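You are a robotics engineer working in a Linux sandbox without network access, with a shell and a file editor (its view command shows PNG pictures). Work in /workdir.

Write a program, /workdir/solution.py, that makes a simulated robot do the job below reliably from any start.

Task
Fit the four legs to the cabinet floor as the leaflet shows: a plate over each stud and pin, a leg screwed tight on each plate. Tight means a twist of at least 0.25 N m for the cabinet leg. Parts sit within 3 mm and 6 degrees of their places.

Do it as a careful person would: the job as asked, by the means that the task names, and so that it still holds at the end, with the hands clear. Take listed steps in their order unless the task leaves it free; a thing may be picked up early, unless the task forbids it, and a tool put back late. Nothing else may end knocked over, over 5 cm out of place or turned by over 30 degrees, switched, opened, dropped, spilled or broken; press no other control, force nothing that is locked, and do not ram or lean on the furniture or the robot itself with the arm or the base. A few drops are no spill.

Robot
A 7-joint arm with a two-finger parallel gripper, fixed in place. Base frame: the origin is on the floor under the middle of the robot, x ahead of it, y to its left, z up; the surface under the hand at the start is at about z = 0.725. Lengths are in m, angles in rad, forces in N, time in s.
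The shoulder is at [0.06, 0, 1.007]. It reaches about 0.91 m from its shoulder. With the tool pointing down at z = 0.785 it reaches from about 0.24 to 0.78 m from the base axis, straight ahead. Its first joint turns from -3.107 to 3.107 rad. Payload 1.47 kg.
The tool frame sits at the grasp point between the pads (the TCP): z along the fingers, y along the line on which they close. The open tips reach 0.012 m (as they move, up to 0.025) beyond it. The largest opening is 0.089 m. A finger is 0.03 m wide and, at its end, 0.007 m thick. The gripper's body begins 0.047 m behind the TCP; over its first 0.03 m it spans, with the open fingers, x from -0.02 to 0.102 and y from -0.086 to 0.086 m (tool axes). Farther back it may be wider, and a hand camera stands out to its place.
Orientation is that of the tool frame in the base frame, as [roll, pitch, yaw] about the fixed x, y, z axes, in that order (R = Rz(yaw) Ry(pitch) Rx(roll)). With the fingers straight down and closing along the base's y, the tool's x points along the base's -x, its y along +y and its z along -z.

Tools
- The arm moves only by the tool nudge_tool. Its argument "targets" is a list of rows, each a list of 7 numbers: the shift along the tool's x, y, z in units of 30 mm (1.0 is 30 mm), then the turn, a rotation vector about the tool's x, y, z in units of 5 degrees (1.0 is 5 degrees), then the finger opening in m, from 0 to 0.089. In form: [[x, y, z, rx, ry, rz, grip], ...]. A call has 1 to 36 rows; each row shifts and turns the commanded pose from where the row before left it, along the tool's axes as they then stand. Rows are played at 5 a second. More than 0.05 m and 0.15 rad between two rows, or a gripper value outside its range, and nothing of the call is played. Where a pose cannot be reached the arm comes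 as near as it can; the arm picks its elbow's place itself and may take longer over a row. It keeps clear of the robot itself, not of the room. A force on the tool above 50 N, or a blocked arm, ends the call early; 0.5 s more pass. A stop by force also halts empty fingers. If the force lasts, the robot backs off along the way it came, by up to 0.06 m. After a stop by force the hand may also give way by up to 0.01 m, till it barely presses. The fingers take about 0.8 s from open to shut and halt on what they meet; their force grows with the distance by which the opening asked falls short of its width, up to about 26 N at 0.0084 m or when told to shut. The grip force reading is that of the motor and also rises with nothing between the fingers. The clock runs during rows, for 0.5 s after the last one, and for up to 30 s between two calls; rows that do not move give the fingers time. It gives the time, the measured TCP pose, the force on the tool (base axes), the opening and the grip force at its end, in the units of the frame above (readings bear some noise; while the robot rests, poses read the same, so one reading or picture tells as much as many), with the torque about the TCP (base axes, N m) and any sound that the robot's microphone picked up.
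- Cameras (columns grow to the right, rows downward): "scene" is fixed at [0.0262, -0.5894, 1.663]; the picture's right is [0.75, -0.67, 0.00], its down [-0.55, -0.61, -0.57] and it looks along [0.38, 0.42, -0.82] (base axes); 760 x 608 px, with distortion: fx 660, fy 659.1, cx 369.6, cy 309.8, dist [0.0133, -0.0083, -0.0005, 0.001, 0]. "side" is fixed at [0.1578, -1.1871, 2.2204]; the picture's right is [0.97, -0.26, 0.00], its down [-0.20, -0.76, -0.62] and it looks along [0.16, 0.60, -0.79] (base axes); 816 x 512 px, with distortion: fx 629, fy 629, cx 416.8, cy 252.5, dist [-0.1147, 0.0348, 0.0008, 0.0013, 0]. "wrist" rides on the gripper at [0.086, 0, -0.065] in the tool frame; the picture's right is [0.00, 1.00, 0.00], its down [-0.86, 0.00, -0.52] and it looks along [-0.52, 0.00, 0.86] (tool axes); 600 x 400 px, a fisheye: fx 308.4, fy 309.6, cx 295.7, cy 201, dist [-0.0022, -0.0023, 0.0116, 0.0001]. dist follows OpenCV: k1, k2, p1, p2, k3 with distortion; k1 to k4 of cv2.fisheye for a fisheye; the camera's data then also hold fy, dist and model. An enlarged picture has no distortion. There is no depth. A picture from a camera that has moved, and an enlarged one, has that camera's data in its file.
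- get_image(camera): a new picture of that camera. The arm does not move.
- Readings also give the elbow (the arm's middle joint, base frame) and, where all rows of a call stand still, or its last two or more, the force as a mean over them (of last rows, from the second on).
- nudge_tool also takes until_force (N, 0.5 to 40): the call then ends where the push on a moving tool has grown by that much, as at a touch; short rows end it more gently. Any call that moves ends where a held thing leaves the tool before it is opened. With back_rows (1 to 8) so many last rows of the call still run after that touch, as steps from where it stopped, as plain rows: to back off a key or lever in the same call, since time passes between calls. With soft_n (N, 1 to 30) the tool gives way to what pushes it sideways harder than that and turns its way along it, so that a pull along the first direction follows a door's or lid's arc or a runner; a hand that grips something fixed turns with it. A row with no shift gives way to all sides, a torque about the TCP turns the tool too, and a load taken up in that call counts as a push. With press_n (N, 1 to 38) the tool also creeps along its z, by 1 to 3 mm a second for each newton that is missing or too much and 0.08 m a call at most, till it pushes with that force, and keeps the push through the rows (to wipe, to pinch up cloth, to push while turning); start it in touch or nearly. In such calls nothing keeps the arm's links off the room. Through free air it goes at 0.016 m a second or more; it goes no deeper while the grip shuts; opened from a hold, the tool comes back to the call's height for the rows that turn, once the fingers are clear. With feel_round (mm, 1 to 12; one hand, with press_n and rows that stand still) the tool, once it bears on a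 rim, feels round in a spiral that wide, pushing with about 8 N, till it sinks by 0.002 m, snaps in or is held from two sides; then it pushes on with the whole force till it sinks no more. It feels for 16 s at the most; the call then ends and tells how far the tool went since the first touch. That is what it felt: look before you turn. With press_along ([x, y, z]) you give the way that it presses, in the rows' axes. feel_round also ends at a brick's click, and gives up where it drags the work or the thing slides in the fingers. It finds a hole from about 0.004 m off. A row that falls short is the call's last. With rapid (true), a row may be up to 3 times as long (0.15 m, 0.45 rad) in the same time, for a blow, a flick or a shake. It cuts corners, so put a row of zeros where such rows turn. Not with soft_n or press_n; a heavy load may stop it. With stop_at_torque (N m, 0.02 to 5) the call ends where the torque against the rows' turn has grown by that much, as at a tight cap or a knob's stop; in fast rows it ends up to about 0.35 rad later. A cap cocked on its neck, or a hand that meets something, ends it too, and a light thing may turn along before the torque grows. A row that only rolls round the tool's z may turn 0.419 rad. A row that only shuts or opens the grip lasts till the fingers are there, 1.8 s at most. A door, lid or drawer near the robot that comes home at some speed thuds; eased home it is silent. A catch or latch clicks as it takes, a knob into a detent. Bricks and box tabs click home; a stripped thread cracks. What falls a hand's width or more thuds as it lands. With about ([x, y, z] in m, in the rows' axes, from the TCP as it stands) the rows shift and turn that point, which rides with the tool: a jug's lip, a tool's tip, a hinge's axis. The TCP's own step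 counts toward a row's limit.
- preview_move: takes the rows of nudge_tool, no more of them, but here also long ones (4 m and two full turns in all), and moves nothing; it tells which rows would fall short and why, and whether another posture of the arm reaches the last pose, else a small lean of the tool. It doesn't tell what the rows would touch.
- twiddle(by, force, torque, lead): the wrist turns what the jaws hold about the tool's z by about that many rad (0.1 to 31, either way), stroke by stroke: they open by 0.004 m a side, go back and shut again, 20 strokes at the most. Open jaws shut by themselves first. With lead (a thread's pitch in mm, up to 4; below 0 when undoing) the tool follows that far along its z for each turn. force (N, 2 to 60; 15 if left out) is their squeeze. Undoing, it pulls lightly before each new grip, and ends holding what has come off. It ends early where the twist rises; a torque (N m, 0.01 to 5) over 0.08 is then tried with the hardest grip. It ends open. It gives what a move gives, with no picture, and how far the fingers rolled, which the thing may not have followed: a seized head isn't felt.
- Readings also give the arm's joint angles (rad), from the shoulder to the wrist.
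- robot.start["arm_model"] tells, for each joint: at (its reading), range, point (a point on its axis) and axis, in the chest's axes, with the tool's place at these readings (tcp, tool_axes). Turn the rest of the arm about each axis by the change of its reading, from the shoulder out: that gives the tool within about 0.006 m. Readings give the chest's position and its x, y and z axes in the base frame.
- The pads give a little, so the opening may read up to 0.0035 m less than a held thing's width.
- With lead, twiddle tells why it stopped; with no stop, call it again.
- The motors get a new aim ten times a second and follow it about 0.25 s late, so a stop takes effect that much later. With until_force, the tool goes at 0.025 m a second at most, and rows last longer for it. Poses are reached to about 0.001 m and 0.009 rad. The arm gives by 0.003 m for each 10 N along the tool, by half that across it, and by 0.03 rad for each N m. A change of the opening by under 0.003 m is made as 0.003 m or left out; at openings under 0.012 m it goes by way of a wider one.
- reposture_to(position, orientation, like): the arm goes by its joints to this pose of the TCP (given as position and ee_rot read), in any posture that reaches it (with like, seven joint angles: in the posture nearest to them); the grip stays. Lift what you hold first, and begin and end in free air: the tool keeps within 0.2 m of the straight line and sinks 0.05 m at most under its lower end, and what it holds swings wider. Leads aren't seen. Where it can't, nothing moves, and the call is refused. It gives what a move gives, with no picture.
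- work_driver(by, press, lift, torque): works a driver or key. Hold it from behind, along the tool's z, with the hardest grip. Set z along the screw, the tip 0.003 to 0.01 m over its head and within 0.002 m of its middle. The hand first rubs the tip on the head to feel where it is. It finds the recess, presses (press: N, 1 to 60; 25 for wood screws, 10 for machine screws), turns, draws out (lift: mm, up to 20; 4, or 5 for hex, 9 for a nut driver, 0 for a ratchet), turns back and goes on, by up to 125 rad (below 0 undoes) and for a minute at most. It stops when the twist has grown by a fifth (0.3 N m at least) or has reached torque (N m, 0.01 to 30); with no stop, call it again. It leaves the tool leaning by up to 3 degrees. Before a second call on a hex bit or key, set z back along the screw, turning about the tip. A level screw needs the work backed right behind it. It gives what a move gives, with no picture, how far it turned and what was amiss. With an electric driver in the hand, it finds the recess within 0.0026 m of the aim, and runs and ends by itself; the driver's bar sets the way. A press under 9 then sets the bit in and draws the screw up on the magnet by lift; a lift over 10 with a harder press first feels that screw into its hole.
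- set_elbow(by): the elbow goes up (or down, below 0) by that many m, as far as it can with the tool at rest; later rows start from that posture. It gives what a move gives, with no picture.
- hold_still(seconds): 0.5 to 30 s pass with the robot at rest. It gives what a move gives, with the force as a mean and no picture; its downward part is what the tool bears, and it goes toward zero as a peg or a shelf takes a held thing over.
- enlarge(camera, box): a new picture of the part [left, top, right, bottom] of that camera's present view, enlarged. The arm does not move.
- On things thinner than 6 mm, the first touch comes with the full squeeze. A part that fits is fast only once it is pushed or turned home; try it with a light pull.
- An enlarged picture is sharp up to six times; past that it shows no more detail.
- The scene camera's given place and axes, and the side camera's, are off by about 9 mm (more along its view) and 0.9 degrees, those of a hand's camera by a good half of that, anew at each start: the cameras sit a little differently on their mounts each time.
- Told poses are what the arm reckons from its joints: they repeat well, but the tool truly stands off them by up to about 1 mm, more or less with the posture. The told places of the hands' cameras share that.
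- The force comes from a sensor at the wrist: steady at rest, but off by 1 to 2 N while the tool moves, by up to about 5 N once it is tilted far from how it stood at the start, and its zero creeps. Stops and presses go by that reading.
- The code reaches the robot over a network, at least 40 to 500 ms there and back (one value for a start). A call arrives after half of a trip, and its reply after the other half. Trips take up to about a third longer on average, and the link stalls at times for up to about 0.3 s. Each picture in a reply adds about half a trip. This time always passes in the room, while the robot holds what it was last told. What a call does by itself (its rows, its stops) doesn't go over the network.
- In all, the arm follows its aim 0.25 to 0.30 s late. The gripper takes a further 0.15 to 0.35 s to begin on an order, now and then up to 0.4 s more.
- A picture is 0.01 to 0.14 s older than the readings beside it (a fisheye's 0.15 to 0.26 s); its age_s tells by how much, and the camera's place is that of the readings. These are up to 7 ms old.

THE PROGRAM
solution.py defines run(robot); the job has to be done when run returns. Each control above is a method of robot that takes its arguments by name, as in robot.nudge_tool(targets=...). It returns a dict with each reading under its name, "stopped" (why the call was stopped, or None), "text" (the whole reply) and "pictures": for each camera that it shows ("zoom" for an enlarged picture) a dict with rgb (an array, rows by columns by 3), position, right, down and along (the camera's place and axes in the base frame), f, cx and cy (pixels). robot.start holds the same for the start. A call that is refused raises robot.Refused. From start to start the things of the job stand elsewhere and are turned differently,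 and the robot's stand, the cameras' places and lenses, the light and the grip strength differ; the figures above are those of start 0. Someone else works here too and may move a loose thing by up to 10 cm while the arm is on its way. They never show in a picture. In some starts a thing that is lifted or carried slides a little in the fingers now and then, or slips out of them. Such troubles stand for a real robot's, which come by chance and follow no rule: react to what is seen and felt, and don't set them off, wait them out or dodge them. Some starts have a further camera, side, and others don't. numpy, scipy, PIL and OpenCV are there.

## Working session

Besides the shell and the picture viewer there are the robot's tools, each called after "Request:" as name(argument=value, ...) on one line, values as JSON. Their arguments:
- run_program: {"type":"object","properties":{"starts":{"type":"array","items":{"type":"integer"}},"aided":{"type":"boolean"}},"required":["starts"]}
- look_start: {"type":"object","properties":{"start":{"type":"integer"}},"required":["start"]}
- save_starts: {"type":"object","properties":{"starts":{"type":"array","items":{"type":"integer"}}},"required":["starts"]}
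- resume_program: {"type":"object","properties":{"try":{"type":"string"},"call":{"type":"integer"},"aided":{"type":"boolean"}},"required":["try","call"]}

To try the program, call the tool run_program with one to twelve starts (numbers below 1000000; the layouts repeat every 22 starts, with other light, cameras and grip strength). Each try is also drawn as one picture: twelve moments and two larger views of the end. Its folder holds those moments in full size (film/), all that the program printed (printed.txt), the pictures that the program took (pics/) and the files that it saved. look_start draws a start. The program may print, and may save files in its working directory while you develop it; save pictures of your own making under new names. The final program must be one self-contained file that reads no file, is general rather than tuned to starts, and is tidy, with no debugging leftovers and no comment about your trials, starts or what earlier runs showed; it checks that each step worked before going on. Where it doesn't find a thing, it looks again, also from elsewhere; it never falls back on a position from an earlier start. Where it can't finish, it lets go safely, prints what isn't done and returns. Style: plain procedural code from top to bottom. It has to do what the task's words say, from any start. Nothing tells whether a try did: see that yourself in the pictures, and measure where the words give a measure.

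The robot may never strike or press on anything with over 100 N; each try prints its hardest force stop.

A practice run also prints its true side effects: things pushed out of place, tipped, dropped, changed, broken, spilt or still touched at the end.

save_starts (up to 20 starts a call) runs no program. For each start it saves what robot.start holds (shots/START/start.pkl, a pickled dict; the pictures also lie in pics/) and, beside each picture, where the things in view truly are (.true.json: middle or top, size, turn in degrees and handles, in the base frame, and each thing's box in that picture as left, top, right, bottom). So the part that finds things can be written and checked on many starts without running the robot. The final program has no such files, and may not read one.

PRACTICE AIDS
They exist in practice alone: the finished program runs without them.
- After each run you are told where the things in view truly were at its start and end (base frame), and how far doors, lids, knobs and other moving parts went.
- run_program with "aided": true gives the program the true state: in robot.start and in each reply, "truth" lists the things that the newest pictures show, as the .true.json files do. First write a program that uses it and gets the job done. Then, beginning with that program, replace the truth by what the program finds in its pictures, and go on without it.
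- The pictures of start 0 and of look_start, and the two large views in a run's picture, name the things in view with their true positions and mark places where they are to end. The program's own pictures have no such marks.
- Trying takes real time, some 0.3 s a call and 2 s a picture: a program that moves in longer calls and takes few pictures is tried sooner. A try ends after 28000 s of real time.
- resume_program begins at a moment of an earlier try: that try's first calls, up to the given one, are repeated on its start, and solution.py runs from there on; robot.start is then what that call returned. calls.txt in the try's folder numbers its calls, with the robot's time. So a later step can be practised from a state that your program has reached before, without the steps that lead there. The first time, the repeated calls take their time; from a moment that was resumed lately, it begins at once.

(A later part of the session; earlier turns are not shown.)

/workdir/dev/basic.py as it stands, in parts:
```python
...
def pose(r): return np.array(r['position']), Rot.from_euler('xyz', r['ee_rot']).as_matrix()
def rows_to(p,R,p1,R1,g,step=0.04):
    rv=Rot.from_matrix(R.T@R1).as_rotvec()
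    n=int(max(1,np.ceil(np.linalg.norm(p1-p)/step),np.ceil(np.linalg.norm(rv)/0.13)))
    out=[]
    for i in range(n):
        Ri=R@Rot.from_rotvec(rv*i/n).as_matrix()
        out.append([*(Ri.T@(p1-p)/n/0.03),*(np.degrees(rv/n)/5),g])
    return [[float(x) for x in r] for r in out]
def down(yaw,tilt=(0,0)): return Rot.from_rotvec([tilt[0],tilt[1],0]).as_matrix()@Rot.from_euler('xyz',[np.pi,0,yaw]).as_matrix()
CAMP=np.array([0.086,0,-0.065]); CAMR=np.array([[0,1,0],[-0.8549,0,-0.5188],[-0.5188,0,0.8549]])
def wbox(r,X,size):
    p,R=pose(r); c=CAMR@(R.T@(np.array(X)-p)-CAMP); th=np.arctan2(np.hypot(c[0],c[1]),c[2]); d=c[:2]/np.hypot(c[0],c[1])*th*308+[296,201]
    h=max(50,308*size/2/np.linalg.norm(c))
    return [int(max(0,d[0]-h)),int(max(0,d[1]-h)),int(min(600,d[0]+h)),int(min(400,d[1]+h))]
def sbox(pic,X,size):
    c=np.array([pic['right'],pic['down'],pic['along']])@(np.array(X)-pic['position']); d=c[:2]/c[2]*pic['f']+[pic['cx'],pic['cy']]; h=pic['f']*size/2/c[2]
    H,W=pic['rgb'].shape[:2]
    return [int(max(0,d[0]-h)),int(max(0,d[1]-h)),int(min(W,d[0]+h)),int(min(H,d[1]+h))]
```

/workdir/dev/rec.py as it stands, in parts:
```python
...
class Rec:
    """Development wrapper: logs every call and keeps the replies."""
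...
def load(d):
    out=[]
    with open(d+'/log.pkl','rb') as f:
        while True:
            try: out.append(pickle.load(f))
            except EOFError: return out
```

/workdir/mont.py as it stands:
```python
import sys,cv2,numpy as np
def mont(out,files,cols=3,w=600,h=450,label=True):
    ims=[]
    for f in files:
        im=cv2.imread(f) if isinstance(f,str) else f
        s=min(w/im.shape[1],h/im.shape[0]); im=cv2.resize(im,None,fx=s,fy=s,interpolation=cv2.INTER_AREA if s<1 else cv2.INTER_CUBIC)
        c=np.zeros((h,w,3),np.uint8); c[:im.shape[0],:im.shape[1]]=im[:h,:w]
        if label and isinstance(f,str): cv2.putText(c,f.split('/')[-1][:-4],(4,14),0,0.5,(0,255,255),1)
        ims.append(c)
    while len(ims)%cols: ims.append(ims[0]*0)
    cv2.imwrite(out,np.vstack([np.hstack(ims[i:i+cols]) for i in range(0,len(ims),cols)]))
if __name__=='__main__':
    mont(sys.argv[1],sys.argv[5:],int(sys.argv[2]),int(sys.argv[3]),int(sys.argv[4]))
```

View /workdir/view/a.png

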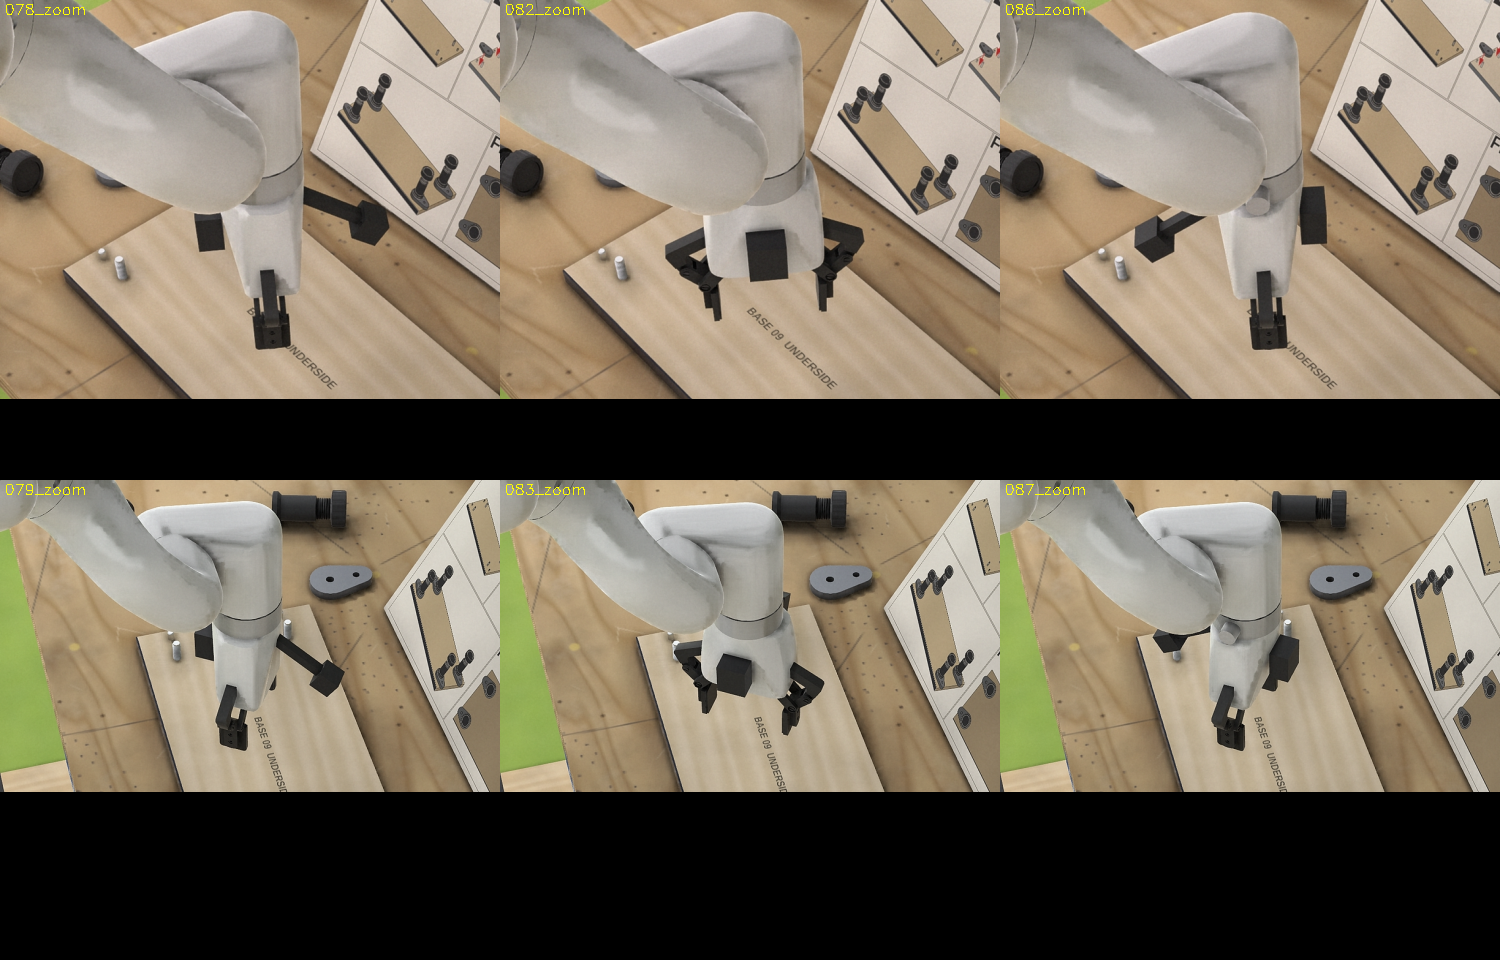

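View /workdir/view/b.png

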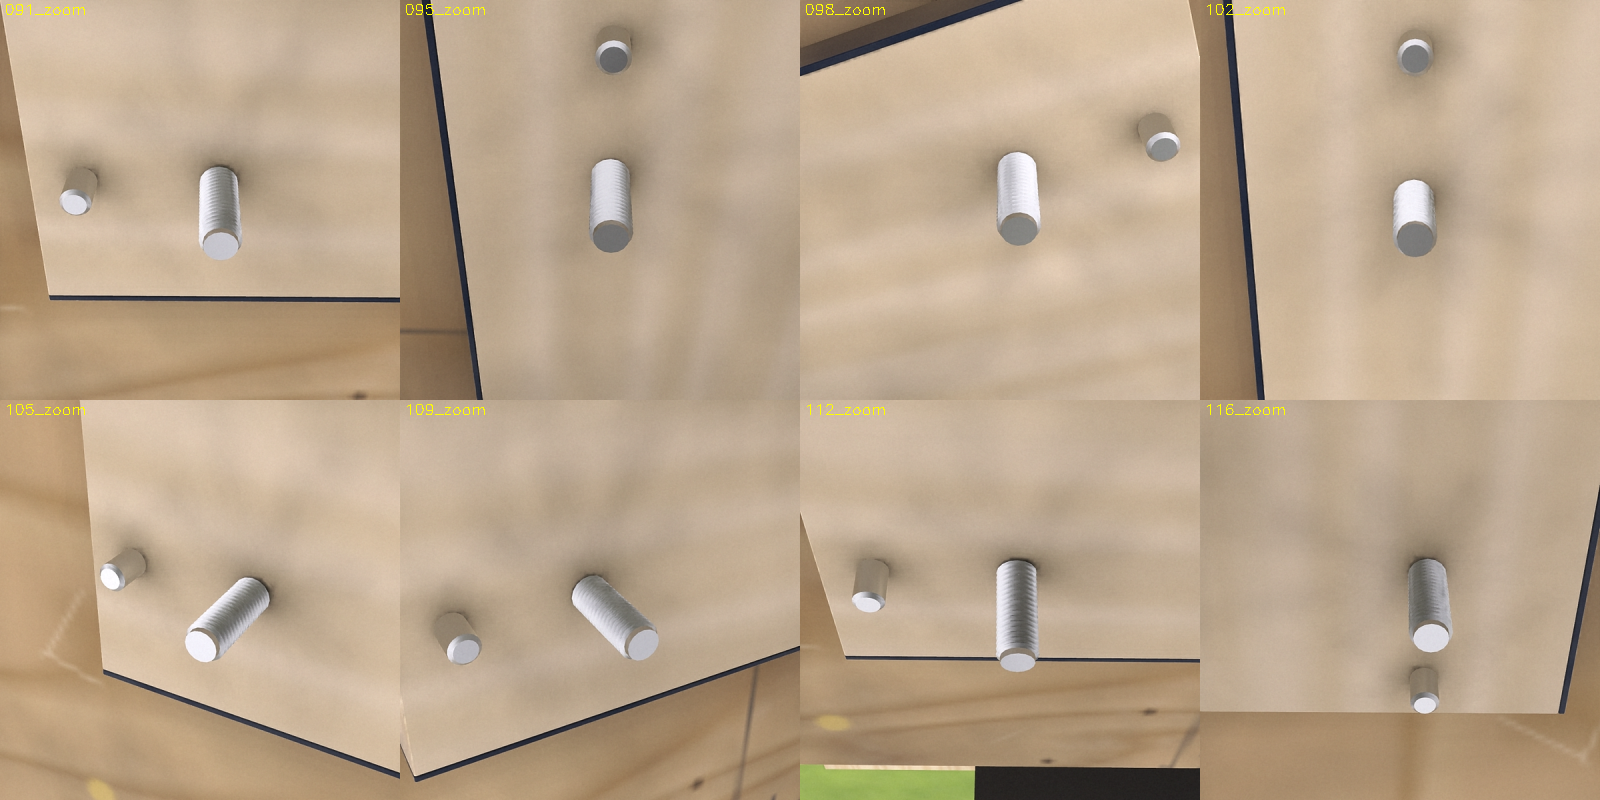

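```bash
cd /workdir; cat > dev/cal0.py <<'EOF'
import sys; sys.path.insert(0,'/workdir/dev'); sys.path.insert(0,'/workdir')
from basic import *; from rec import load; import cv2, pickle
from scipy.optimize import least_squares
from mont import mont
L=load('runs/003_start0'); V=[]
for n,kw,r,tag in L:
    if 'position' in r and n!='get_image': last=r
    if n=='enlarge' and tag=='stud':
        pic=r['pictures']['zoom']; V.append(pic); p,R=pose(last)
        C=np.array([pic['right'],pic['down'],pic['along']]).T
        print(np.round(R.T@(pic['position']-p),4), np.round((R.T@C).T.ravel(),4), pic['f'],pic['cx'],pic['cy'],kw['box'])
def cam(pic,x):
    C=np.array([pic['right'],pic['down'],pic['along']]).T
    return pic['position']+C@x[:3], C@Rot.from_rotvec(x[3:6]).as_matrix()
def proj(pic,x,X):
    o,C=cam(pic,x); c=(X-o)@C
    return c[...,:2]/c[...,2:]*pic['f']+[pic['cx'],pic['cy']]
def rect(pic,x,c,half,res,ex=(1,0,0),ey=(0,1,0)):
    a=np.arange(-half,half+res/2,res); X=np.array(c)+a[None,:,None]*np.array(ex)+a[:,None,None]*np.array(ey)
    uv=proj(pic,x,X).astype(np.float32); return cv2.remap(pic['rgb'],uv[...,0],uv[...,1],cv2.INTER_CUBIC),X
def disc(pic,x,c,r,half):
    res=0.0001; im,X=rect(pic,x,c,half,res); f=cv2.GaussianBlur(cv2.cvtColor(im.astype(np.float32)/255,cv2.COLOR_RGB2Lab),(0,0),1.5)*[1,2,2]
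    gy,gx=np.gradient(f,axis=(0,1)); a=(gx*gx-gy*gy).sum(2); b=2*(gx*gy).sum(2); m=np.hypot(a,b); w=1/(m+1.0)
    k=np.arange(-70,71)*res; rr=np.hypot(k[None],k[:,None]); an=np.arctan2(k[:,None],k[None]); ring=np.exp(-((rr-r)/res)**2/2); ring/=ring.sum()
    s=cv2.filter2D(a*w,-1,ring*np.cos(2*an))+cv2.filter2D(b*w,-1,ring*np.sin(2*an))
    i=np.unravel_index(s.argmax(),s.shape); cv2.circle(im,(int(i[1]),int(i[0])),int(round(r/res)),(255,0,0),1)
    return X[i],s.max(),im
if __name__=='__main__':
    x=np.r_[np.zeros(6),0.41,0.2,0.77,0.41,0.236,0.753]; rad=[0.0043,0.003]
    for it in range(3):
        obs=[];ims=[]
        for pic in V:
            for j in range(2):
                X,s,im=disc(pic,x,x[6+3*j:9+3*j],rad[j],0.014 if it==0 else 0.008); obs.append((pic,j,proj(pic,x,X))); ims.append(im[...,::-1])
        f=lambda x: np.concatenate([(proj(pic,x,x[6+3*j:9+3*j])-uv)/pic['f']*150 for pic,j,uv in obs])
        x=least_squares(f,x,loss='soft_l1',f_scale=0.1,x_scale=0.001).x; print(np.round(x,4)); print(np.round(f(x),2))
    for j in range(2):
        for r in rad[j]+np.arange(-3,4)*0.0001: print(j,round(r,4),np.round(np.mean([disc(pic,x,x[6+3*j:9+3*j],r,0.008)[1] for pic in V]),3))
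    pickle.dump(x,open('dev/x0.pkl','wb'))
    import json
    def lp(n):
        p={k:np.array(v) for k,v in json.load(open(f'runs/002_start0/pics/{n}.json')).items()}; p['rgb']=cv2.imread(f'runs/002_start0/pics/{n}.png'); return p
    out=[]
    for n,c,yaw in [('004_zoom',[0.514,0.366,0.737],56),('007_zoom',[0.4,0.436,0.749],103)]:
        a=np.radians(yaw); im,_=rect(lp(n),x,c,0.06,0.000125,(np.cos(a),np.sin(a),0),(-np.sin(a),np.cos(a),0))
        im=(255*(im/255.)**0.7).astype(np.uint8)
        for k in range(0,961,80): cv2.line(im,(k,0),(k,960),(0,255,0),1); cv2.line(im,(0,k),(960,k),(0,255,0),1)
        out.append(im[200:760])
    cv2.imwrite('view/a.png',np.hstack(out))
EOF
python3 dev/cal0.py
```

```text
[ 0.0869  0.0002 -0.0652] [ 9.000e-04  1.000e+00  9.000e-04 -8.572e-01  1.100e-03 -5.150e-01
 -5.150e-01 -3.000e-04  8.572e-01] 933.2 298.8 241.6 [204, 126, 388, 310]
[ 0.086   0.0006 -0.065 ] [-0.0043  1.     -0.0015 -0.8559 -0.0045 -0.5171 -0.5171 -0.001   0.8559] 945.1 298.8 244.5 [205, 126, 387, 308]
[ 0.0862  0.     -0.0649] [-0.003   1.0001 -0.     -0.8544 -0.0026 -0.5197 -0.5198 -0.0015  0.8544] 945.1 298.8 241.1 [205, 127, 387, 309]
[ 0.0858 -0.     -0.0645] [ 2.4000e-03  1.0001e+00 -2.3000e-03 -8.5530e-01  8.0000e-04 -5.1800e-01
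 -5.1820e-01  3.2000e-03  8.5530e-01] 1517.5 306.2 591.3 [237, 88, 352, 202]
[ 0.0864 -0.0002 -0.0653] [ 2.700e-03  1.000e+00  9.000e-04 -8.569e-01  2.800e-03 -5.155e-01
 -5.155e-01  7.000e-04  8.569e-01] 1071.8 310.1 315.1 [211, 115, 375, 279]
[ 0.0862  0.0006 -0.0649] [-2.800e-03  1.000e+00  5.000e-04 -8.567e-01 -2.200e-03 -5.158e-01
 -5.157e-01 -1.900e-03  8.567e-01] 1065.9 300.8 309.3 [213, 116, 378, 281]
[ 0.0868  0.0011 -0.0646] [-3.600e-03  1.000e+00 -1.100e-03 -8.567e-01 -3.700e-03 -5.159e-01
 -5.159e-01 -9.000e-04  8.567e-01] 1063.3 289.1 322.6 [216, 113, 381, 277]
[ 0.0868 -0.     -0.065 ] [-3.000e-04  1.000e+00  1.500e-03 -8.558e-01  5.000e-04 -5.174e-01
 -5.174e-01 -1.500e-03  8.559e-01] 942.4 298.8 234.3 [205, 129, 387, 311]
[-4.700e-03 -3.300e-03  7.000e-04 -2.300e-03 -8.000e-04 -1.330e-02
  4.081e-01  1.997e-01  7.704e-01  4.080e-01  2.361e-01  7.543e-01]
[-0.06  0.25 -0.04  0.24  0.04 -0.09  0.01  0.02  0.04 -0.15 -0.03 -0.07
 -0.04  0.25  0.01 -0.12  0.06  0.02  0.04 -0.02  0.07 -0.02  0.06 -0.01
  0.09 -0.03  0.   -0.03 -0.41  0.05 -0.23  0.03]
[-0.0044 -0.0031  0.     -0.002  -0.003  -0.0097  0.408   0.1999  0.7703
  0.4081  0.2363  0.7544]
[-0.23  0.72  0.08  0.21 -0.1   0.17  0.04 -0.05  0.18 -0.02  0.04 -0.13
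 -0.05  0.17  0.04 -0.03  0.06 -0.02 -0.03 -0.01 -0.02 -0.03  0.13 -0.
  0.02 -0.14  0.   -0.01 -0.23 -0.02 -0.1  -0.02]
[-4.900e-03 -3.200e-03 -4.000e-04 -2.300e-03 -6.000e-04 -1.260e-02
  4.080e-01  1.999e-01  7.703e-01  4.080e-01  2.363e-01  7.545e-01]
[-0.22  0.68  0.06  0.25 -0.08  0.11  0.02 -0.07  0.16  0.01  0.06 -0.1
 -0.09  0.2   0.04 -0.03  0.1  -0.01 -0.02 -0.03 -0.02 -0.01  0.22 -0.02
 -0.01 -0.13  0.02  0.01 -0.21 -0.05 -0.09 -0.02]
0 0.004 0.913
0 0.0041 0.902
0 0.0042 0.863
0 0.0043 0.803
0 0.0044 0.783
0 0.0045 0.774
0 0.0046 0.749
1 0.0027 0.549
1 0.0028 0.721
1 0.0029 0.841
1 0.003 0.879
1 0.0031 0.855
1 0.0032 0.78
1 0.0033 0.707
```

View /workdir/view/a.png

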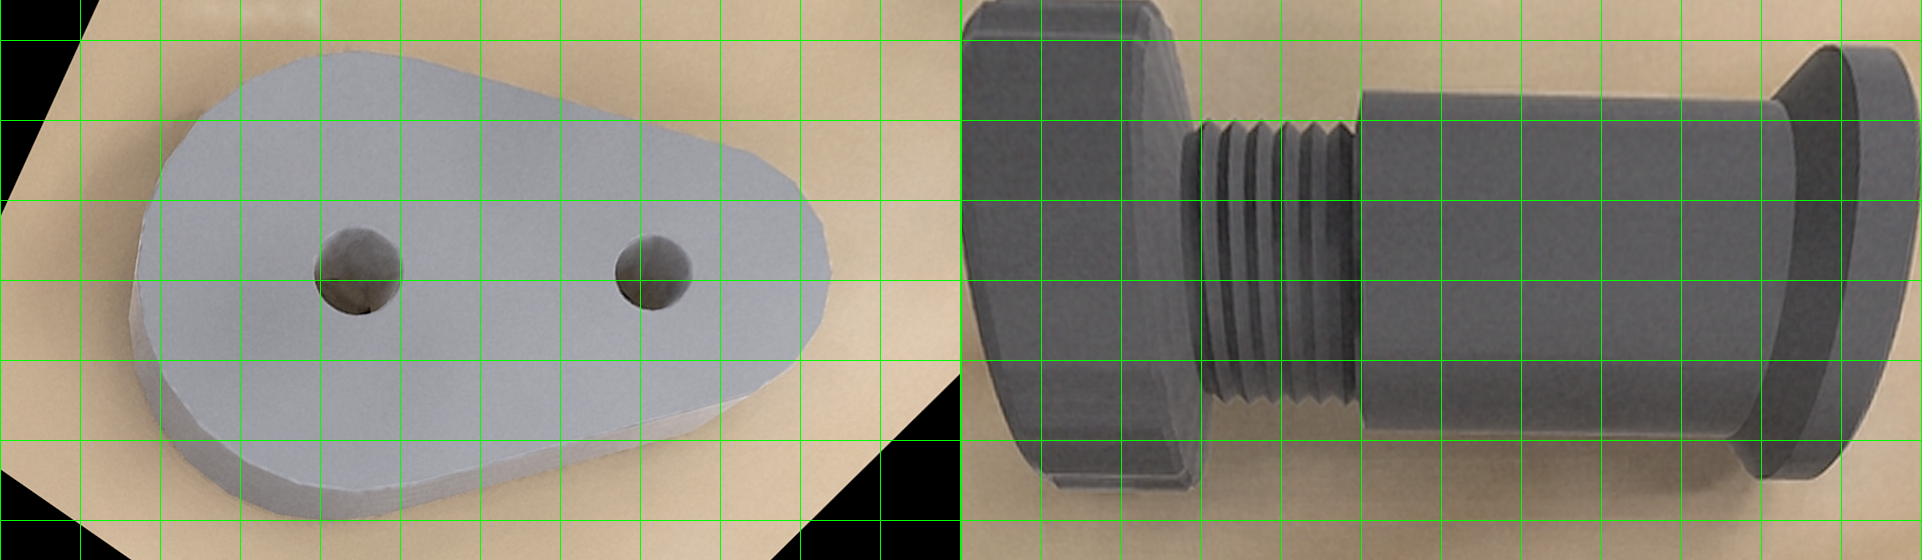

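```bash
cd /workdir; cat > solution.py <<'EOF'
import sys; sys.path.insert(0,'/workdir/dev')
from basic import *
from rec import Rec
def run(robot):
    robot=Rec(robot); r=robot.start; cmd=None
    def go(p1,R1,g=0.089,step=0.04,**kw):
        nonlocal r,cmd
        print('go',np.round(p1,4))
        r=robot.nudge_tool(targets=rows_to(*cmd,np.array(p1),R1,g,step),**kw)
        if r['stopped']:
            d=np.array(p1)-cmd[0]; cmd=(cmd[0]+d*((pose(r)[0]-cmd[0])@d)/(d@d),R1)
        else: cmd=(np.array(p1),R1)
    def grip(g):
        nonlocal r
        r=robot.nudge_tool(targets=[[0]*6+[g]]*3)
    def zoom(X,size):
        nonlocal r
        pic=robot.enlarge(camera='wrist',box=wbox(r,X,size))['pictures']['zoom']
        C=np.array([pic['right'],pic['down'],pic['along']]).T; R=C@CAMR
        print('   cam says',np.round(pic['position']-R@CAMP,4),np.round(Rot.from_matrix(R).as_euler('xyz'),4))
        r=robot.hold_still(seconds=0.5)
    def scene(X,size=0.2): robot.enlarge(camera='scene',box=sbox(robot.start['pictures']['scene'],X,size))
    Z=np.array([0,0,1.])
    r=robot.reposture_to(position=[0.45,0.3,0.95],orientation=[3.1416,0,0],like=[0.6,0,0,2,0,1.2,0.6]); cmd=(np.array([0.45,0.3,0.95]),down(0))
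    a=np.radians(56); u=np.array([np.cos(a),np.sin(a),0]); c=np.array([0.514,0.366,0.7487])-0.0155*u; R=down(a-np.pi+0.0)
    go(c+0.06*Z,R,0.07); zoom(c,0.13); go(c,R,0.07,0.003,until_force=4); grip(0); go(c+0.06*Z,R,0); robot.get_image(camera='wrist'); zoom(c+0.05*Z+0.01*u,0.11)
    S=np.array([0.408,0.2,0]); R=down(-np.pi/2)
    go(S+[0,0.06,0.81],R,0); robot.get_image(camera='wrist')
    go(S+0.81*Z,R,0); go(S+0.796*Z,R,0); zoom(S+0.784*Z,0.11)
    go(S+0.765*Z,R,0,0.001,until_force=8); zoom(S+0.755*Z,0.11); grip(0.07); go(S+0.85*Z,R,0.07); zoom(S+0.755*Z,0.12)
    go(S+[0,0.1,0.9],down(0.3))
    a=np.radians(103); u=np.array([np.cos(a),np.sin(a),0]); v=np.cross(Z,u); c=np.array([0.4,0.436,0.75])-0.039*u
    R=down(a,-v*np.radians(45)); p=c-0.011*R[:,2]
    go(p-0.06*R[:,2],R,0.075); robot.get_image(camera='wrist'); go(p,R,0.075,0.003,until_force=4); grip(0); go(p+0.06*Z,R,0); robot.get_image(camera='wrist'); r=robot.hold_still(seconds=1)
    R=down(a,v*np.radians(43.5)); c=np.array([0.42,0.33,0.725+0.089]); p=c-0.011*R[:,2]
    go(p+0.03*Z,R,0); robot.get_image(camera='wrist'); scene(c,0.4); go(p-0.004*Z,R,0,0.001,until_force=3); grip(0.08); go(p-0.06*R[:,2],R,0.08); scene(c)
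    R=down(0.6); go(c+0.07*Z,R,0.08); robot.get_image(camera='wrist'); zoom(c-0.04*Z,0.14)
    print(r['truth'])
    go(c+0.008*Z,R,0.08,0.003,until_force=4); grip(0); go(c+0.07*Z,R,0); robot.get_image(camera='wrist')
    go(S+0.884*Z,R,0); go(S+0.87*Z,R,0); zoom(S+0.8*Z,0.14); scene(S+0.8*Z)
    go(S+0.852*Z,R,0,0.001,until_force=6); zoom(S+0.77*Z,0.1); scene(S+0.78*Z,0.12)
    r=robot.nudge_tool(targets=[[0]*7]*5,press_n=10,feel_round=4); scene(S+0.78*Z,0.12)
    for i in range(4):
        r=robot.twiddle(by=31,force=25,torque=0.4,lead=1.5); scene(S+0.78*Z,0.12); print([t for t in r['truth'] if t['name']=='cabinet leg'])
EOF
```

```text
(no output)
```

Request:
run_program(starts=[0], aided=true)

```text
start 0: the program ran to its end; ended at 141 s after 65 calls; force stops 0; side effects: legs plate1 is still touched; picture: runs/004_start0/film.png
truly, at the start (base frame, m): cabinet floor panel middle [0.48, 0.01, 0.747], turned -90.0 degrees; leg plate middle [0.651, 0.293, 0.731], turned -1.0 degrees; leg plate middle [0.514, 0.366, 0.731], turned 56.0 degrees; leg plate middle [0.514, -0.316, 0.731], turned -122.0 degrees; leg plate middle [0.712, -0.262, 0.731], turned -133.0 degrees; cabinet leg middle [0.4, 0.436, 0.749], turned 103.0 degrees; cabinet leg middle [0.327, -0.408, 0.749], turned -129.0 degrees; cabinet leg middle [0.501, -0.499, 0.749], turned -101.0 degrees; cabinet leg middle [0.644, 0.422, 0.749], turned 162.0 degrees; leaflet middle [0.793, 0.023, 0.858], turned -88.0 degrees
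truly, at the end (base frame, m): cabinet floor panel middle [0.483, 0.009, 0.747], turned -91.0 degrees; leg plate middle [0.651, 0.293, 0.731], turned -1.0 degrees; leg plate middle [0.413, 0.215, 0.749], turned 89.0 degrees; leg plate middle [0.514, -0.316, 0.731], turned -122.0 degrees; leg plate middle [0.712, -0.262, 0.731], turned -133.0 degrees; cabinet leg middle [0.412, 0.359, 0.748], turned 153.0 degrees; cabinet leg middle [0.327, -0.408, 0.749], turned -129.0 degrees; cabinet leg middle [0.501, -0.499, 0.749], turned -101.0 degrees; cabinet leg middle [0.644, 0.422, 0.749], turned 162.0 degrees; leaflet middle [0.793, 0.023, 0.858], turned -88.0 degrees
}, {'name': 'cabinet leg', 'centre': [0.327, -0.408, 0.749], 'size': [0.05, 0.05, 0.1], 'yaw': -129.0, 'tilt': 88, 'foot_top_z': [0.722, 0.776]}, {'name': 'cabinet leg', 'centre': [0.501, -0.499, 0.749], 'size': [0.05, 0.05, 0.1], 'yaw': -101.0, 'tilt': 88, 'foot_top_z': [0.722, 0.776]}, {'name': 'cabinet leg', 'centre': [0.644, 0.422, 0.749], 'size': [0.05, 0.05, 0.1], 'yaw': 162.0, 'tilt': 88, 'foot_top_z': [0.722, 0.776]}]
  #62 twiddle{'by': 31, 'force': 25, 'torque': 0.4, 'lead': 1.5} t=137.4 p=[0.3955, 0.2033, 0.7794] e=[3.138, -0.002, 0.581] F=[-0.1, 0.0, 0.3] T=[0.01, -0.02, 0.01] o=0.0 g=21.2 q=[1.08, 0.14, -0.52, 2.53, 0.14, 0.49, -0.14] stop=the jaws are shut, and hold nothing ['mean force: [-0.31, -0.11, 0.26]', 'fingers rolled: 0.0', 'strokes: 0', 'stopped: the jaws are shut, and hold nothing'] (3.2s)
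  #63 enlarge{'camera': 'scene', 'box': [204, 170, 270, 235]}  (1.1s)
[{'name': 'cabinet leg', 'centre': [0.412, 0.359, 0.748], 'size': [0.05, 0.05, 0.1], 'yaw': 153.0, 'tilt': 87, 'foot_top_z': [0.713, 0.784]}, {'name': 'cabinet leg', 'centre': [0.327, -0.408, 0.749], 'size': [0.05, 0.05, 0.1], 'yaw': -129.0, 'tilt': 88, 'foot_top_z': [0.722, 0.776]}, {'name': 'cabinet leg', 'centre': [0.501, -0.499, 0.749], 'size': [0.05, 0.05, 0.1], 'yaw': -101.0, 'tilt': 88, 'foot_top_z': [0.722, 0.776]}, {'name': 'cabinet leg', 'centre': [0.644, 0.422, 0.749], 'size': [0.05, 0.05, 0.1], 'yaw': 162.0, 'tilt': 88, 'foot_top_z': [0.722, 0.776]}]
  #64 twiddle{'by': 31, 'force': 25, 'torque': 0.4, 'lead': 1.5} t=140.4 p=[0.3955, 0.2033, 0.7794] e=[3.138, -0.002, 0.581] F=[-0.1, -0.1, 0.1] T=[0.01, -0.02, 0.01] o=0.0 g=21.0 q=[1.08, 0.14, -0.52, 2.53, 0.14, 0.49, -0.14] stop=the jaws are shut, and hold nothing ['mean force: [-0.28, -0.11, 0.2]', 'fingers rolled: 0.0', 'strokes: 0', 'stopped: the jaws are shut, and hold nothing'] (3.6s)
  #65 enlarge{'camera': 'scene', 'box': [204, 170, 270, 235]}  (1.1s)
[{'name': 'cabinet leg', 'centre': [0.412, 0.359, 0.748], 'size': [0.05, 0.05, 0.1], 'yaw': 153.0, 'tilt': 87, 'foot_top_z': [0.713, 0.784]}, {'name': 'cabinet leg', 'centre': [0.327, -0.408, 0.749], 'size': [0.05, 0.05, 0.1], 'yaw': -129.0, 'tilt': 88, 'foot_top_z': [0.722, 0.776]}, {'name': 'cabinet leg', 'centre': [0.501, -0.499, 0.749], 'size': [0.05, 0.05, 0.1], 'yaw': -101.0, 'tilt': 88, 'foot_top_z': [0.722, 0.776]}, {'name': 'cabinet leg', 'centre': [0.644, 0.422, 0.749], 'size': [0.05, 0.05, 0.1], 'yaw': 162.0, 'tilt': 88, 'foot_top_z': [0.722, 0.776]}]
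```

```bash
cd /workdir; d=$(ls -d runs/* | tail -1); echo $d; sed -e 's/nudge_tool//; s/stop=None//; s/stop=stopped[^[]*//; s/the force on the tool changed by.*got//; s/hold_still{[^}]*}/hold/' $d/printed.txt | grep -v "enlarge\|get_image" | sed -e '/twiddle\|press/!s/ T=[^o]*/ /' | cut -c1-520
```

```text
runs/004_start0
  #1 reposture_to{} t=4.6 p=[0.4501, 0.3002, 0.9498] e=[-3.141, 0.003, -0.002] F=[-0.1, 0.5, -0.2] o=0.0889 g=0.0 q=[0.67, 0.09, -0.01, 1.98, 0.0, 1.07, 0.65]   (2.5s)
go [0.5053 0.3531 0.8087]
  #2 {'targets': 17} t=9.0 p=[0.5055, 0.353, 0.8093] e=[3.138, -0.002, -2.161] F=[-0.2, 0.6, 0.2] o=0.07 g=0.0 q=[0.91, 0.54, -0.27, 1.81, 0.19, 0.83, 2.7]   (2.6s)
   cam says [0.5057 0.352  0.809 ] [ 3.1405e+00 -2.7000e-03 -2.1622e+00]
  #4 hold t=10.9 p=[0.5055, 0.3528, 0.8091] e=[3.138, -0.002, -2.161] F=[-0.3, 0.4, -0.2] o=0.07 g=0.1 q=[0.91, 0.54, -0.27, 1.81, 0.19, 0.83, 2.71]  ['mean force: [-0.31, 0.51, -0.21]'] (0.9s)
go [0.5053 0.3531 0.7487]
  #5 {'targets': 20, 'until_force': 4} t=15.9 p=[0.5053, 0.3528, 0.749] e=[3.138, -0.002, -2.161] F=[-0.2, 0.3, -0.1] o=0.07 g=0.2 q=[0.89, 0.65, -0.24, 1.82, 0.23, 0.7, 2.68]   (3.1s)
  #6 {'targets': 3} t=18.0 p=[0.5053, 0.3527, 0.7491] e=[3.138, -0.002, -2.161] F=[-0.3, 0.3, -0.1] o=0.0539 g=26.1 q=[0.89, 0.65, -0.24, 1.82, 0.23, 0.7, 2.68]  ['mean force: [-0.29, 0.29, -0.04]'] (2.1s)
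go [0.5053 0.3531 0.8087]
  #7 {'targets': 2} t=19.3 p=[0.5048, 0.3528, 0.8087] e=[3.138, -0.004, -2.161] F=[0.1, 0.3, -0.2] o=0.0539 g=25.9 q=[0.91, 0.54, -0.27, 1.81, 0.19, 0.83, 2.71]   (1.6s)
   cam says [0.5054 0.3525 0.8088] [ 3.1402e+00 -3.1000e-03 -2.1616e+00]
  #10 hold t=21.9 p=[0.5051, 0.3533, 0.809] e=[3.138, -0.002, -2.161] F=[0.1, 0.2, -0.2] o=0.0539 g=25.7 q=[0.91, 0.54, -0.27, 1.8, 0.19, 0.83, 2.7]  ['mean force: [-0.03, 0.23, -0.13]'] (1.5s)
go [0.408 0.26  0.81 ]
  #11 {'targets': 5} t=23.8 p=[0.4077, 0.2599, 0.8104] e=[-3.141, 0.0, -1.568] F=[0.3, 0.8, -0.6] o=0.0539 g=25.9 q=[0.87, 0.15, -0.22, 2.37, 0.06, 0.63, 2.17]   (2.4s)
go [0.408 0.2   0.81 ]
  #13 {'targets': 2} t=25.7 p=[0.408, 0.1996, 0.8108] e=[-3.141, 0.0, -1.568] F=[0.1, -0.3, -0.5] o=0.0539 g=25.4 q=[0.8, 0.06, -0.28, 2.49, 0.03, 0.6, 2.07]   (1.3s)
go [0.408 0.2   0.796]
  #14 {'targets': 1} t=26.8 p=[0.4081, 0.1998, 0.7958] e=[3.14, 0.0, -1.568] F=[-0.4, -0.2, -0.6] o=0.0539 g=25.7 q=[0.8, 0.1, -0.27, 2.49, 0.05, 0.56, 2.05]   (1.0s)
   cam says [0.4085 0.199  0.7958] [-3.1396e+00 -2.4000e-03 -1.5683e+00]
  #16 hold t=28.9 p=[0.4082, 0.1999, 0.7962] e=[-3.141, 0.0, -1.568] F=[-0.2, 0.1, -0.3] o=0.0539 g=26.4 q=[0.8, 0.1, -0.27, 2.49, 0.05, 0.56, 2.05]  ['mean force: [-0.17, 0.11, -0.33]'] (1.4s)
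go [0.408 0.2   0.765]
  #17 {'targets': 32, 'until_force': 8} t=36.6 p=[0.4083, 0.1998, 0.7671] e=[-3.141, 0.0, -1.568] F=[-0.1, 0.1, 0.5] o=0.0539 g=25.8 q=[0.78, 0.18, -0.25, 2.5, 0.1, 0.47, 2.01] ["stopped in row 32: "] (7.4s)
   cam says [0.4087 0.1992 0.7669] [-3.1399e+00 -2.2000e-03 -1.5682e+00]
  #19 hold t=38.5 p=[0.4083, 0.1998, 0.7671] e=[-3.141, 0.0, -1.568] F=[-0.1, 0.1, 0.4] o=0.0539 g=26.2 q=[0.78, 0.18, -0.25, 2.5, 0.1, 0.46, 2.01]  ['mean force: [-0.16, 0.12, 0.45]'] (1.7s)
  #20 {'targets': 3} t=40.4 p=[0.4083, 0.1998, 0.7671] e=[-3.141, 0.0, -1.568] F=[-0.3, 0.2, 0.2] o=0.0695 g=0.1 q=[0.78, 0.18, -0.25, 2.5, 0.1, 0.46, 2.01]  ['mean force: [-0.27, 0.15, 0.26]'] (1.6s)
go [0.408 0.2   0.85 ]
  #21 {'targets': 3} t=41.9 p=[0.4082, 0.1999, 0.8504] e=[-3.14, 0.0, -1.568] F=[-0.2, 0.2, 0.2] o=0.0695 g=0.1 q=[0.79, -0.04, -0.27, 2.46, -0.02, 0.72, 2.1]   (0.9s)
   cam says [0.4085 0.1991 0.8499] [-3.1396e+00 -2.0000e-03 -1.5684e+00]
  #23 hold t=43.9 p=[0.4083, 0.1998, 0.8497] e=[-3.141, 0.0, -1.568] F=[-0.2, 0.1, -0.1] o=0.0695 g=0.1 q=[0.79, -0.04, -0.27, 2.46, -0.02, 0.72, 2.1]  ['mean force: [-0.24, 0.1, -0.11]'] (0.8s)
go [0.408 0.3   0.9  ]
  #24 {'targets': 15} t=47.8 p=[0.4077, 0.2999, 0.8997] e=[3.14, -0.004, 0.305] F=[-0.2, 0.0, 0.5] o=0.0889 g=0.0 q=[0.84, 0.04, -0.13, 2.19, 0.0, 0.9, 0.4]   (2.1s)
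go [0.4201 0.3491 0.8002]
  #25 {'targets': 13} t=51.4 p=[0.4198, 0.349, 0.7995] e=[3.133, -0.785, 1.806] F=[-0.5, 0.0, -0.4] o=0.0748 g=0.1 q=[0.59, 0.35, -0.05, 2.24, 1.32, 0.78, -2.36]   (2.7s)
go [0.4105 0.3904 0.7578]
  #27 {'targets': 20, 'until_force': 4} t=54.6 p=[0.4167, 0.3632, 0.7861] e=[3.138, -0.785, 1.801] F=[-0.8, 0.2, 0.3] o=0.0748 g=0.1 q=[0.6, 0.4, -0.03, 2.22, 1.36, 0.75, -2.38] ["stopped in row 9: "] (1.9s)
  #28 {'targets': 3} t=57.1 p=[0.4187, 0.3643, 0.7926] e=[3.131, -0.794, 1.808] F=[-0.6, 0.9, 9.9] o=0.0 g=19.9 q=[0.6, 0.39, -0.03, 2.22, 1.36, 0.76, -2.38]  ['mean force: [-1.37, 0.16, 8.05]'] (2.5s)
go [0.4105 0.3904 0.8178]
  #29 {'targets': 2} t=58.4 p=[0.4097, 0.3903, 0.8173] e=[-3.14, -0.785, 1.798] F=[-0.7, 0.3, 0.0] o=0.0 g=21.4 q=[0.64, 0.34, -0.0, 2.2, 1.32, 0.74, -2.26] ['stopped in row 2: the held thing left the tool; the commanded pose is now the measured one'] (1.3s)
  #31 hold t=60.8 p=[0.4097, 0.3904, 0.8174] e=[-3.14, -0.785, 1.798] F=[-0.6, 0.1, -0.1] o=0.0 g=21.1 q=[0.64, 0.34, -0.0, 2.2, 1.32, 0.74, -2.26]  ['mean force: [-0.63, 0.27, -0.05]'] (1.4s)
go [0.4183 0.3374 0.852 ]
  #32 {'targets': 12} t=64.3 p=[0.4172, 0.3375, 0.852] e=[3.14, 0.761, 1.794] F=[0.1, 0.3, 0.4] o=0.0 g=21.2 q=[1.3, 0.65, -0.38, 1.61, -0.33, 1.46, -0.74]   (2.4s)
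go [0.4183 0.3374 0.818 ]
  #35 {'targets': 35, 'until_force': 3} t=73.4 p=[0.4166, 0.338, 0.817] e=[-3.142, 0.761, 1.796] F=[0.1, 0.3, 0.8] o=0.0 g=21.0 q=[1.29, 0.7, -0.36, 1.62, -0.32, 1.4, -0.71]   (5.5s)
  #36 {'targets': 3} t=76.0 p=[0.4167, 0.3381, 0.8173] e=[-3.142, 0.761, 1.796] F=[0.1, 0.4, 0.7] o=0.0801 g=0.1 q=[1.29, 0.7, -0.36, 1.62, -0.32, 1.4, -0.71]  ['mean force: [0.06, 0.34, 0.72]'] (1.4s)
go [0.409  0.3776 0.8655]
  #37 {'targets': 2} t=77.3 p=[0.4071, 0.3783, 0.8642] e=[-3.14, 0.759, 1.798] F=[0.2, 0.3, 0.3] o=0.0796 g=0.0 q=[1.3, 0.73, -0.34, 1.42, -0.3, 1.57, -0.73]   (0.7s)
go [0.42  0.33  0.884]
  #39 {'targets': 11} t=81.3 p=[0.4181, 0.3304, 0.8832] e=[-3.138, 0.004, 0.601] F=[-0.3, 0.4, -0.1] o=0.0801 g=0.0 q=[1.23, 0.18, -0.51, 2.1, 0.12, 0.89, 0.06]   (1.9s)
   cam says [0.4188 0.3307 0.883 ] [-3.1403e+00  3.0000e-04  6.0100e-01]
  #42 hold t=83.8 p=[0.4183, 0.3307, 0.8834] e=[-3.14, 0.004, 0.602] F=[-0.3, 0.4, 0.0] o=0.0801 g=0.0 q=[1.23, 0.18, -0.51, 2.1, 0.12, 0.89, 0.06]  ['mean force: [-0.12, 0.31, -0.01]'] (0.8s)
[{'name': 'cabinet floor panel', 'centre': [0.48, 0.01, 0.747], 'size': [0.48, 0.23, 0.045], 'yaw': -90.0, 'tilt': 0, 'foot_top_z': [0.725, 0.77]}, {'name': 'leg plate', 'centre': [0.651, 0.293, 0.731], 'size': [0.085, 0.054, 0.012], 'yaw': -1.0, 'tilt': 0, 'foot_top_z': [0.725, 0.737]}, {'name': 'leg plate', 'centre': [0.408, 0.216, 0.749], 'size': [0.085, 0.054, 0.012], 'yaw': 90.0, 'tilt': 0, 'foot_top_z': [0.743, 0.755]}, {'name': 'leg plate', 'centre': [0.514, -0.316, 0.731], 'size': [0.085, 0.054, 0.012], 'ya
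go [0.42  0.33  0.822]
  #43 {'targets': 21, 'until_force': 4} t=88.9 p=[0.4186, 0.3311, 0.8203] e=[-3.14, 0.006, 0.602] F=[-0.4, 0.4, 0.1] o=0.0801 g=0.1 q=[1.24, 0.31, -0.51, 2.15, 0.23, 0.74, -0.02]   (3.0s)
  #44 {'targets': 3} t=91.6 p=[0.4188, 0.3312, 0.8207] e=[-3.14, 0.004, 0.602] F=[-0.4, 0.3, -0.1] o=0.0 g=21.3 q=[1.24, 0.31, -0.51, 2.15, 0.23, 0.74, -0.02]  ['mean force: [-0.36, 0.3, 0.01]'] (1.9s)
go [0.42  0.33  0.884]
  #45 {'targets': 2} t=92.9 p=[0.4192, 0.33, 0.8823] e=[-3.14, 0.004, 0.602] F=[-0.5, 0.6, 0.2] o=0.0 g=20.9 q=[1.26, 0.19, -0.53, 2.1, 0.13, 0.89, 0.05]   (1.0s)
go [0.408 0.2   0.884]
  #47 {'targets': 4} t=95.2 p=[0.4067, 0.2007, 0.8818] e=[-3.138, 0.002, 0.602] F=[-0.2, 0.2, -0.2] o=0.0 g=21.2 q=[1.13, -0.13, -0.61, 2.42, -0.1, 0.83, -0.0]   (1.5s)
go [0.408 0.2   0.87 ]
  #48 {'targets': 1} t=96.3 p=[0.4067, 0.2005, 0.8683] e=[-3.14, 0.006, 0.601] F=[-0.4, 0.5, 0.0] o=0.0 g=21.1 q=[1.13, -0.1, -0.61, 2.44, -0.08, 0.79, -0.02]   (1.0s)
   cam says [0.4072 0.2007 0.8678] [-3.1405e+00  4.0000e-04  6.0060e-01]
  #50 hold t=98.3 p=[0.4067, 0.2007, 0.8686] e=[-3.14, 0.004, 0.602] F=[-0.4, 0.5, 0.0] o=0.0 g=21.2 q=[1.13, -0.1, -0.61, 2.44, -0.08, 0.79, -0.02]  ['mean force: [-0.37, 0.4, 0.03]'] (1.0s)
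go [0.408 0.2   0.852]
  #52 {'targets': 19, 'until_force': 6} t=103.6 p=[0.4065, 0.2004, 0.8513] e=[-3.14, 0.006, 0.602] F=[-0.3, 0.2, 0.0] o=0.0 g=21.1 q=[1.13, -0.05, -0.61, 2.46, -0.04, 0.74, -0.04]   (3.4s)
   cam says [0.407  0.2006 0.8511] [-3.1403  0.      0.6009]
  #54 hold t=105.6 p=[0.4066, 0.2005, 0.8514] e=[-3.14, 0.004, 0.602] F=[-0.4, 0.3, 0.0] o=0.0 g=20.8 q=[1.13, -0.05, -0.61, 2.46, -0.04, 0.74, -0.04]  ['mean force: [-0.31, 0.35, 0.06]'] (0.9s)
  #56 {'targets': 5, 'press_n': 10, 'feel_round': 4} t=128.4 p=[0.3953, 0.2031, 0.7794] e=[3.138, 0.0, 0.581] F=[-0.6, -0.5, 1.1] T=[0.03, -0.06, 0.0] o=0.0 g=20.9 q=[1.08, 0.14, -0.52, 2.53, 0.14, 0.49, -0.14] ['mean force: [-0.89, -0.07, 6.55]', 'the tool went since the first touch: [-0.012, 0.0015, -0.015]', 'stopped in row 5: it sank and bears again, or is held from two sides; the commanded pose is now the measured one'] (24.6s)
  #58 twiddle{'by': 31, 'force': 25, 'torque': 0.4, 'lead': 1.5} t=131.4 p=[0.3955, 0.2033, 0.7794] e=[3.138, -0.002, 0.581] F=[-0.1, 0.1, 0.2] T=[-0.01, -0.02, 0.01] o=0.0 g=21.0 q=[1.08, 0.14, -0.52, 2.53, 0.14, 0.49, -0.14] stop=the jaws are shut, and hold nothing ['mean force: [-0.23, -0.09, 0.25]', 'fingers rolled: 0.0', 'strokes: 0', 'stopped: the jaws are shut, and hold nothing'] (3.7s)
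[{'name': 'cabinet leg', 'centre': [0.412, 0.359, 0.748], 'size': [0.05, 0.05, 0.1], 'yaw': 153.0, 'tilt': 87, 'foot_top_z': [0.713, 0.784]}, {'name': 'cabinet leg', 'centre': [0.327, -0.408, 0.749], 'size': [0.05, 0.05, 0.1], 'yaw': -129.0, 'tilt': 88, 'foot_top_z': [0.722, 0.776]}, {'name': 'cabinet leg', 'centre': [0.501, -0.499, 0.749], 'size': [0.05, 0.05, 0.1], 'yaw': -101.0, 'tilt': 88, 'foot_top_z': [0.722, 0.776]}, {'name': 'cabinet leg', 'centre': [0.644, 0.422, 0.749], 'size': [0.05, 0.05, 0.1], 'yaw': 1
  #60 twiddle{'by': 31, 'force': 25, 'torque': 0.4, 'lead': 1.5} t=134.4 p=[0.3955, 0.2033, 0.7794] e=[3.138, -0.002, 0.581] F=[-0.2, -0.2, 0.1] T=[0.03, -0.03, 0.01] o=0.0 g=19.8 q=[1.08, 0.14, -0.52, 2.53, 0.14, 0.49, -0.14] stop=the jaws are shut, and hold nothing ['mean force: [-0.26, -0.1, 0.23]', 'fingers rolled: 0.0', 'strokes: 0', 'stopped: the jaws are shut, and hold nothing'] (3.7s)
[{'name': 'cabinet leg', 'centre': [0.412, 0.359, 0.748], 'size': [0.05, 0.05, 0.1], 'yaw': 153.0, 'tilt': 87, 'foot_top_z': [0.713, 0.784]}, {'name': 'cabinet leg', 'centre': [0.327, -0.408, 0.749], 'size': [0.05, 0.05, 0.1], 'yaw': -129.0, 'tilt': 88, 'foot_top_z': [0.722, 0.776]}, {'name': 'cabinet leg', 'centre': [0.501, -0.499, 0.749], 'size': [0.05, 0.05, 0.1], 'yaw': -101.0, 'tilt': 88, 'foot_top_z': [0.722, 0.776]}, {'name': 'cabinet leg', 'centre': [0.644, 0.422, 0.749], 'size': [0.05, 0.05, 0.1], 'yaw': 1
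  #62 twiddle{'by': 31, 'force': 25, 'torque': 0.4, 'lead': 1.5} t=137.4 p=[0.3955, 0.2033, 0.7794] e=[3.138, -0.002, 0.581] F=[-0.1, 0.0, 0.3] T=[0.01, -0.02, 0.01] o=0.0 g=21.2 q=[1.08, 0.14, -0.52, 2.53, 0.14, 0.49, -0.14] stop=the jaws are shut, and hold nothing ['mean force: [-0.31, -0.11, 0.26]', 'fingers rolled: 0.0', 'strokes: 0', 'stopped: the jaws are shut, and hold nothing'] (3.2s)
[{'name': 'cabinet leg', 'centre': [0.412, 0.359, 0.748], 'size': [0.05, 0.05, 0.1], 'yaw': 153.0, 'tilt': 87, 'foot_top_z': [0.713, 0.784]}, {'name': 'cabinet leg', 'centre': [0.327, -0.408, 0.749], 'size': [0.05, 0.05, 0.1], 'yaw': -129.0, 'tilt': 88, 'foot_top_z': [0.722, 0.776]}, {'name': 'cabinet leg', 'centre': [0.501, -0.499, 0.749], 'size': [0.05, 0.05, 0.1], 'yaw': -101.0, 'tilt': 88, 'foot_top_z': [0.722, 0.776]}, {'name': 'cabinet leg', 'centre': [0.644, 0.422, 0.749], 'size': [0.05, 0.05, 0.1], 'yaw': 1
  #64 twiddle{'by': 31, 'force': 25, 'torque': 0.4, 'lead': 1.5} t=140.4 p=[0.3955, 0.2033, 0.7794] e=[3.138, -0.002, 0.581] F=[-0.1, -0.1, 0.1] T=[0.01, -0.02, 0.01] o=0.0 g=21.0 q=[1.08, 0.14, -0.52, 2.53, 0.14, 0.49, -0.14] stop=the jaws are shut, and hold nothing ['mean force: [-0.28, -0.11, 0.2]', 'fingers rolled: 0.0', 'strokes: 0', 'stopped: the jaws are shut, and hold nothing'] (3.6s)
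[{'name': 'cabinet leg', 'centre': [0.412, 0.359, 0.748], 'size': [0.05, 0.05, 0.1], 'yaw': 153.0, 'tilt': 87, 'foot_top_z': [0.713, 0.784]}, {'name': 'cabinet leg', 'centre': [0.327, -0.408, 0.749], 'size': [0.05, 0.05, 0.1], 'yaw': -129.0, 'tilt': 88, 'foot_top_z': [0.722, 0.776]}, {'name': 'cabinet leg', 'centre': [0.501, -0.499, 0.749], 'size': [0.05, 0.05, 0.1], 'yaw': -101.0, 'tilt': 88, 'foot_top_z': [0.722, 0.776]}, {'name': 'cabinet leg', 'centre': [0.644, 0.422, 0.749], 'size': [0.05, 0.05, 0.1], 'yaw': 1
```

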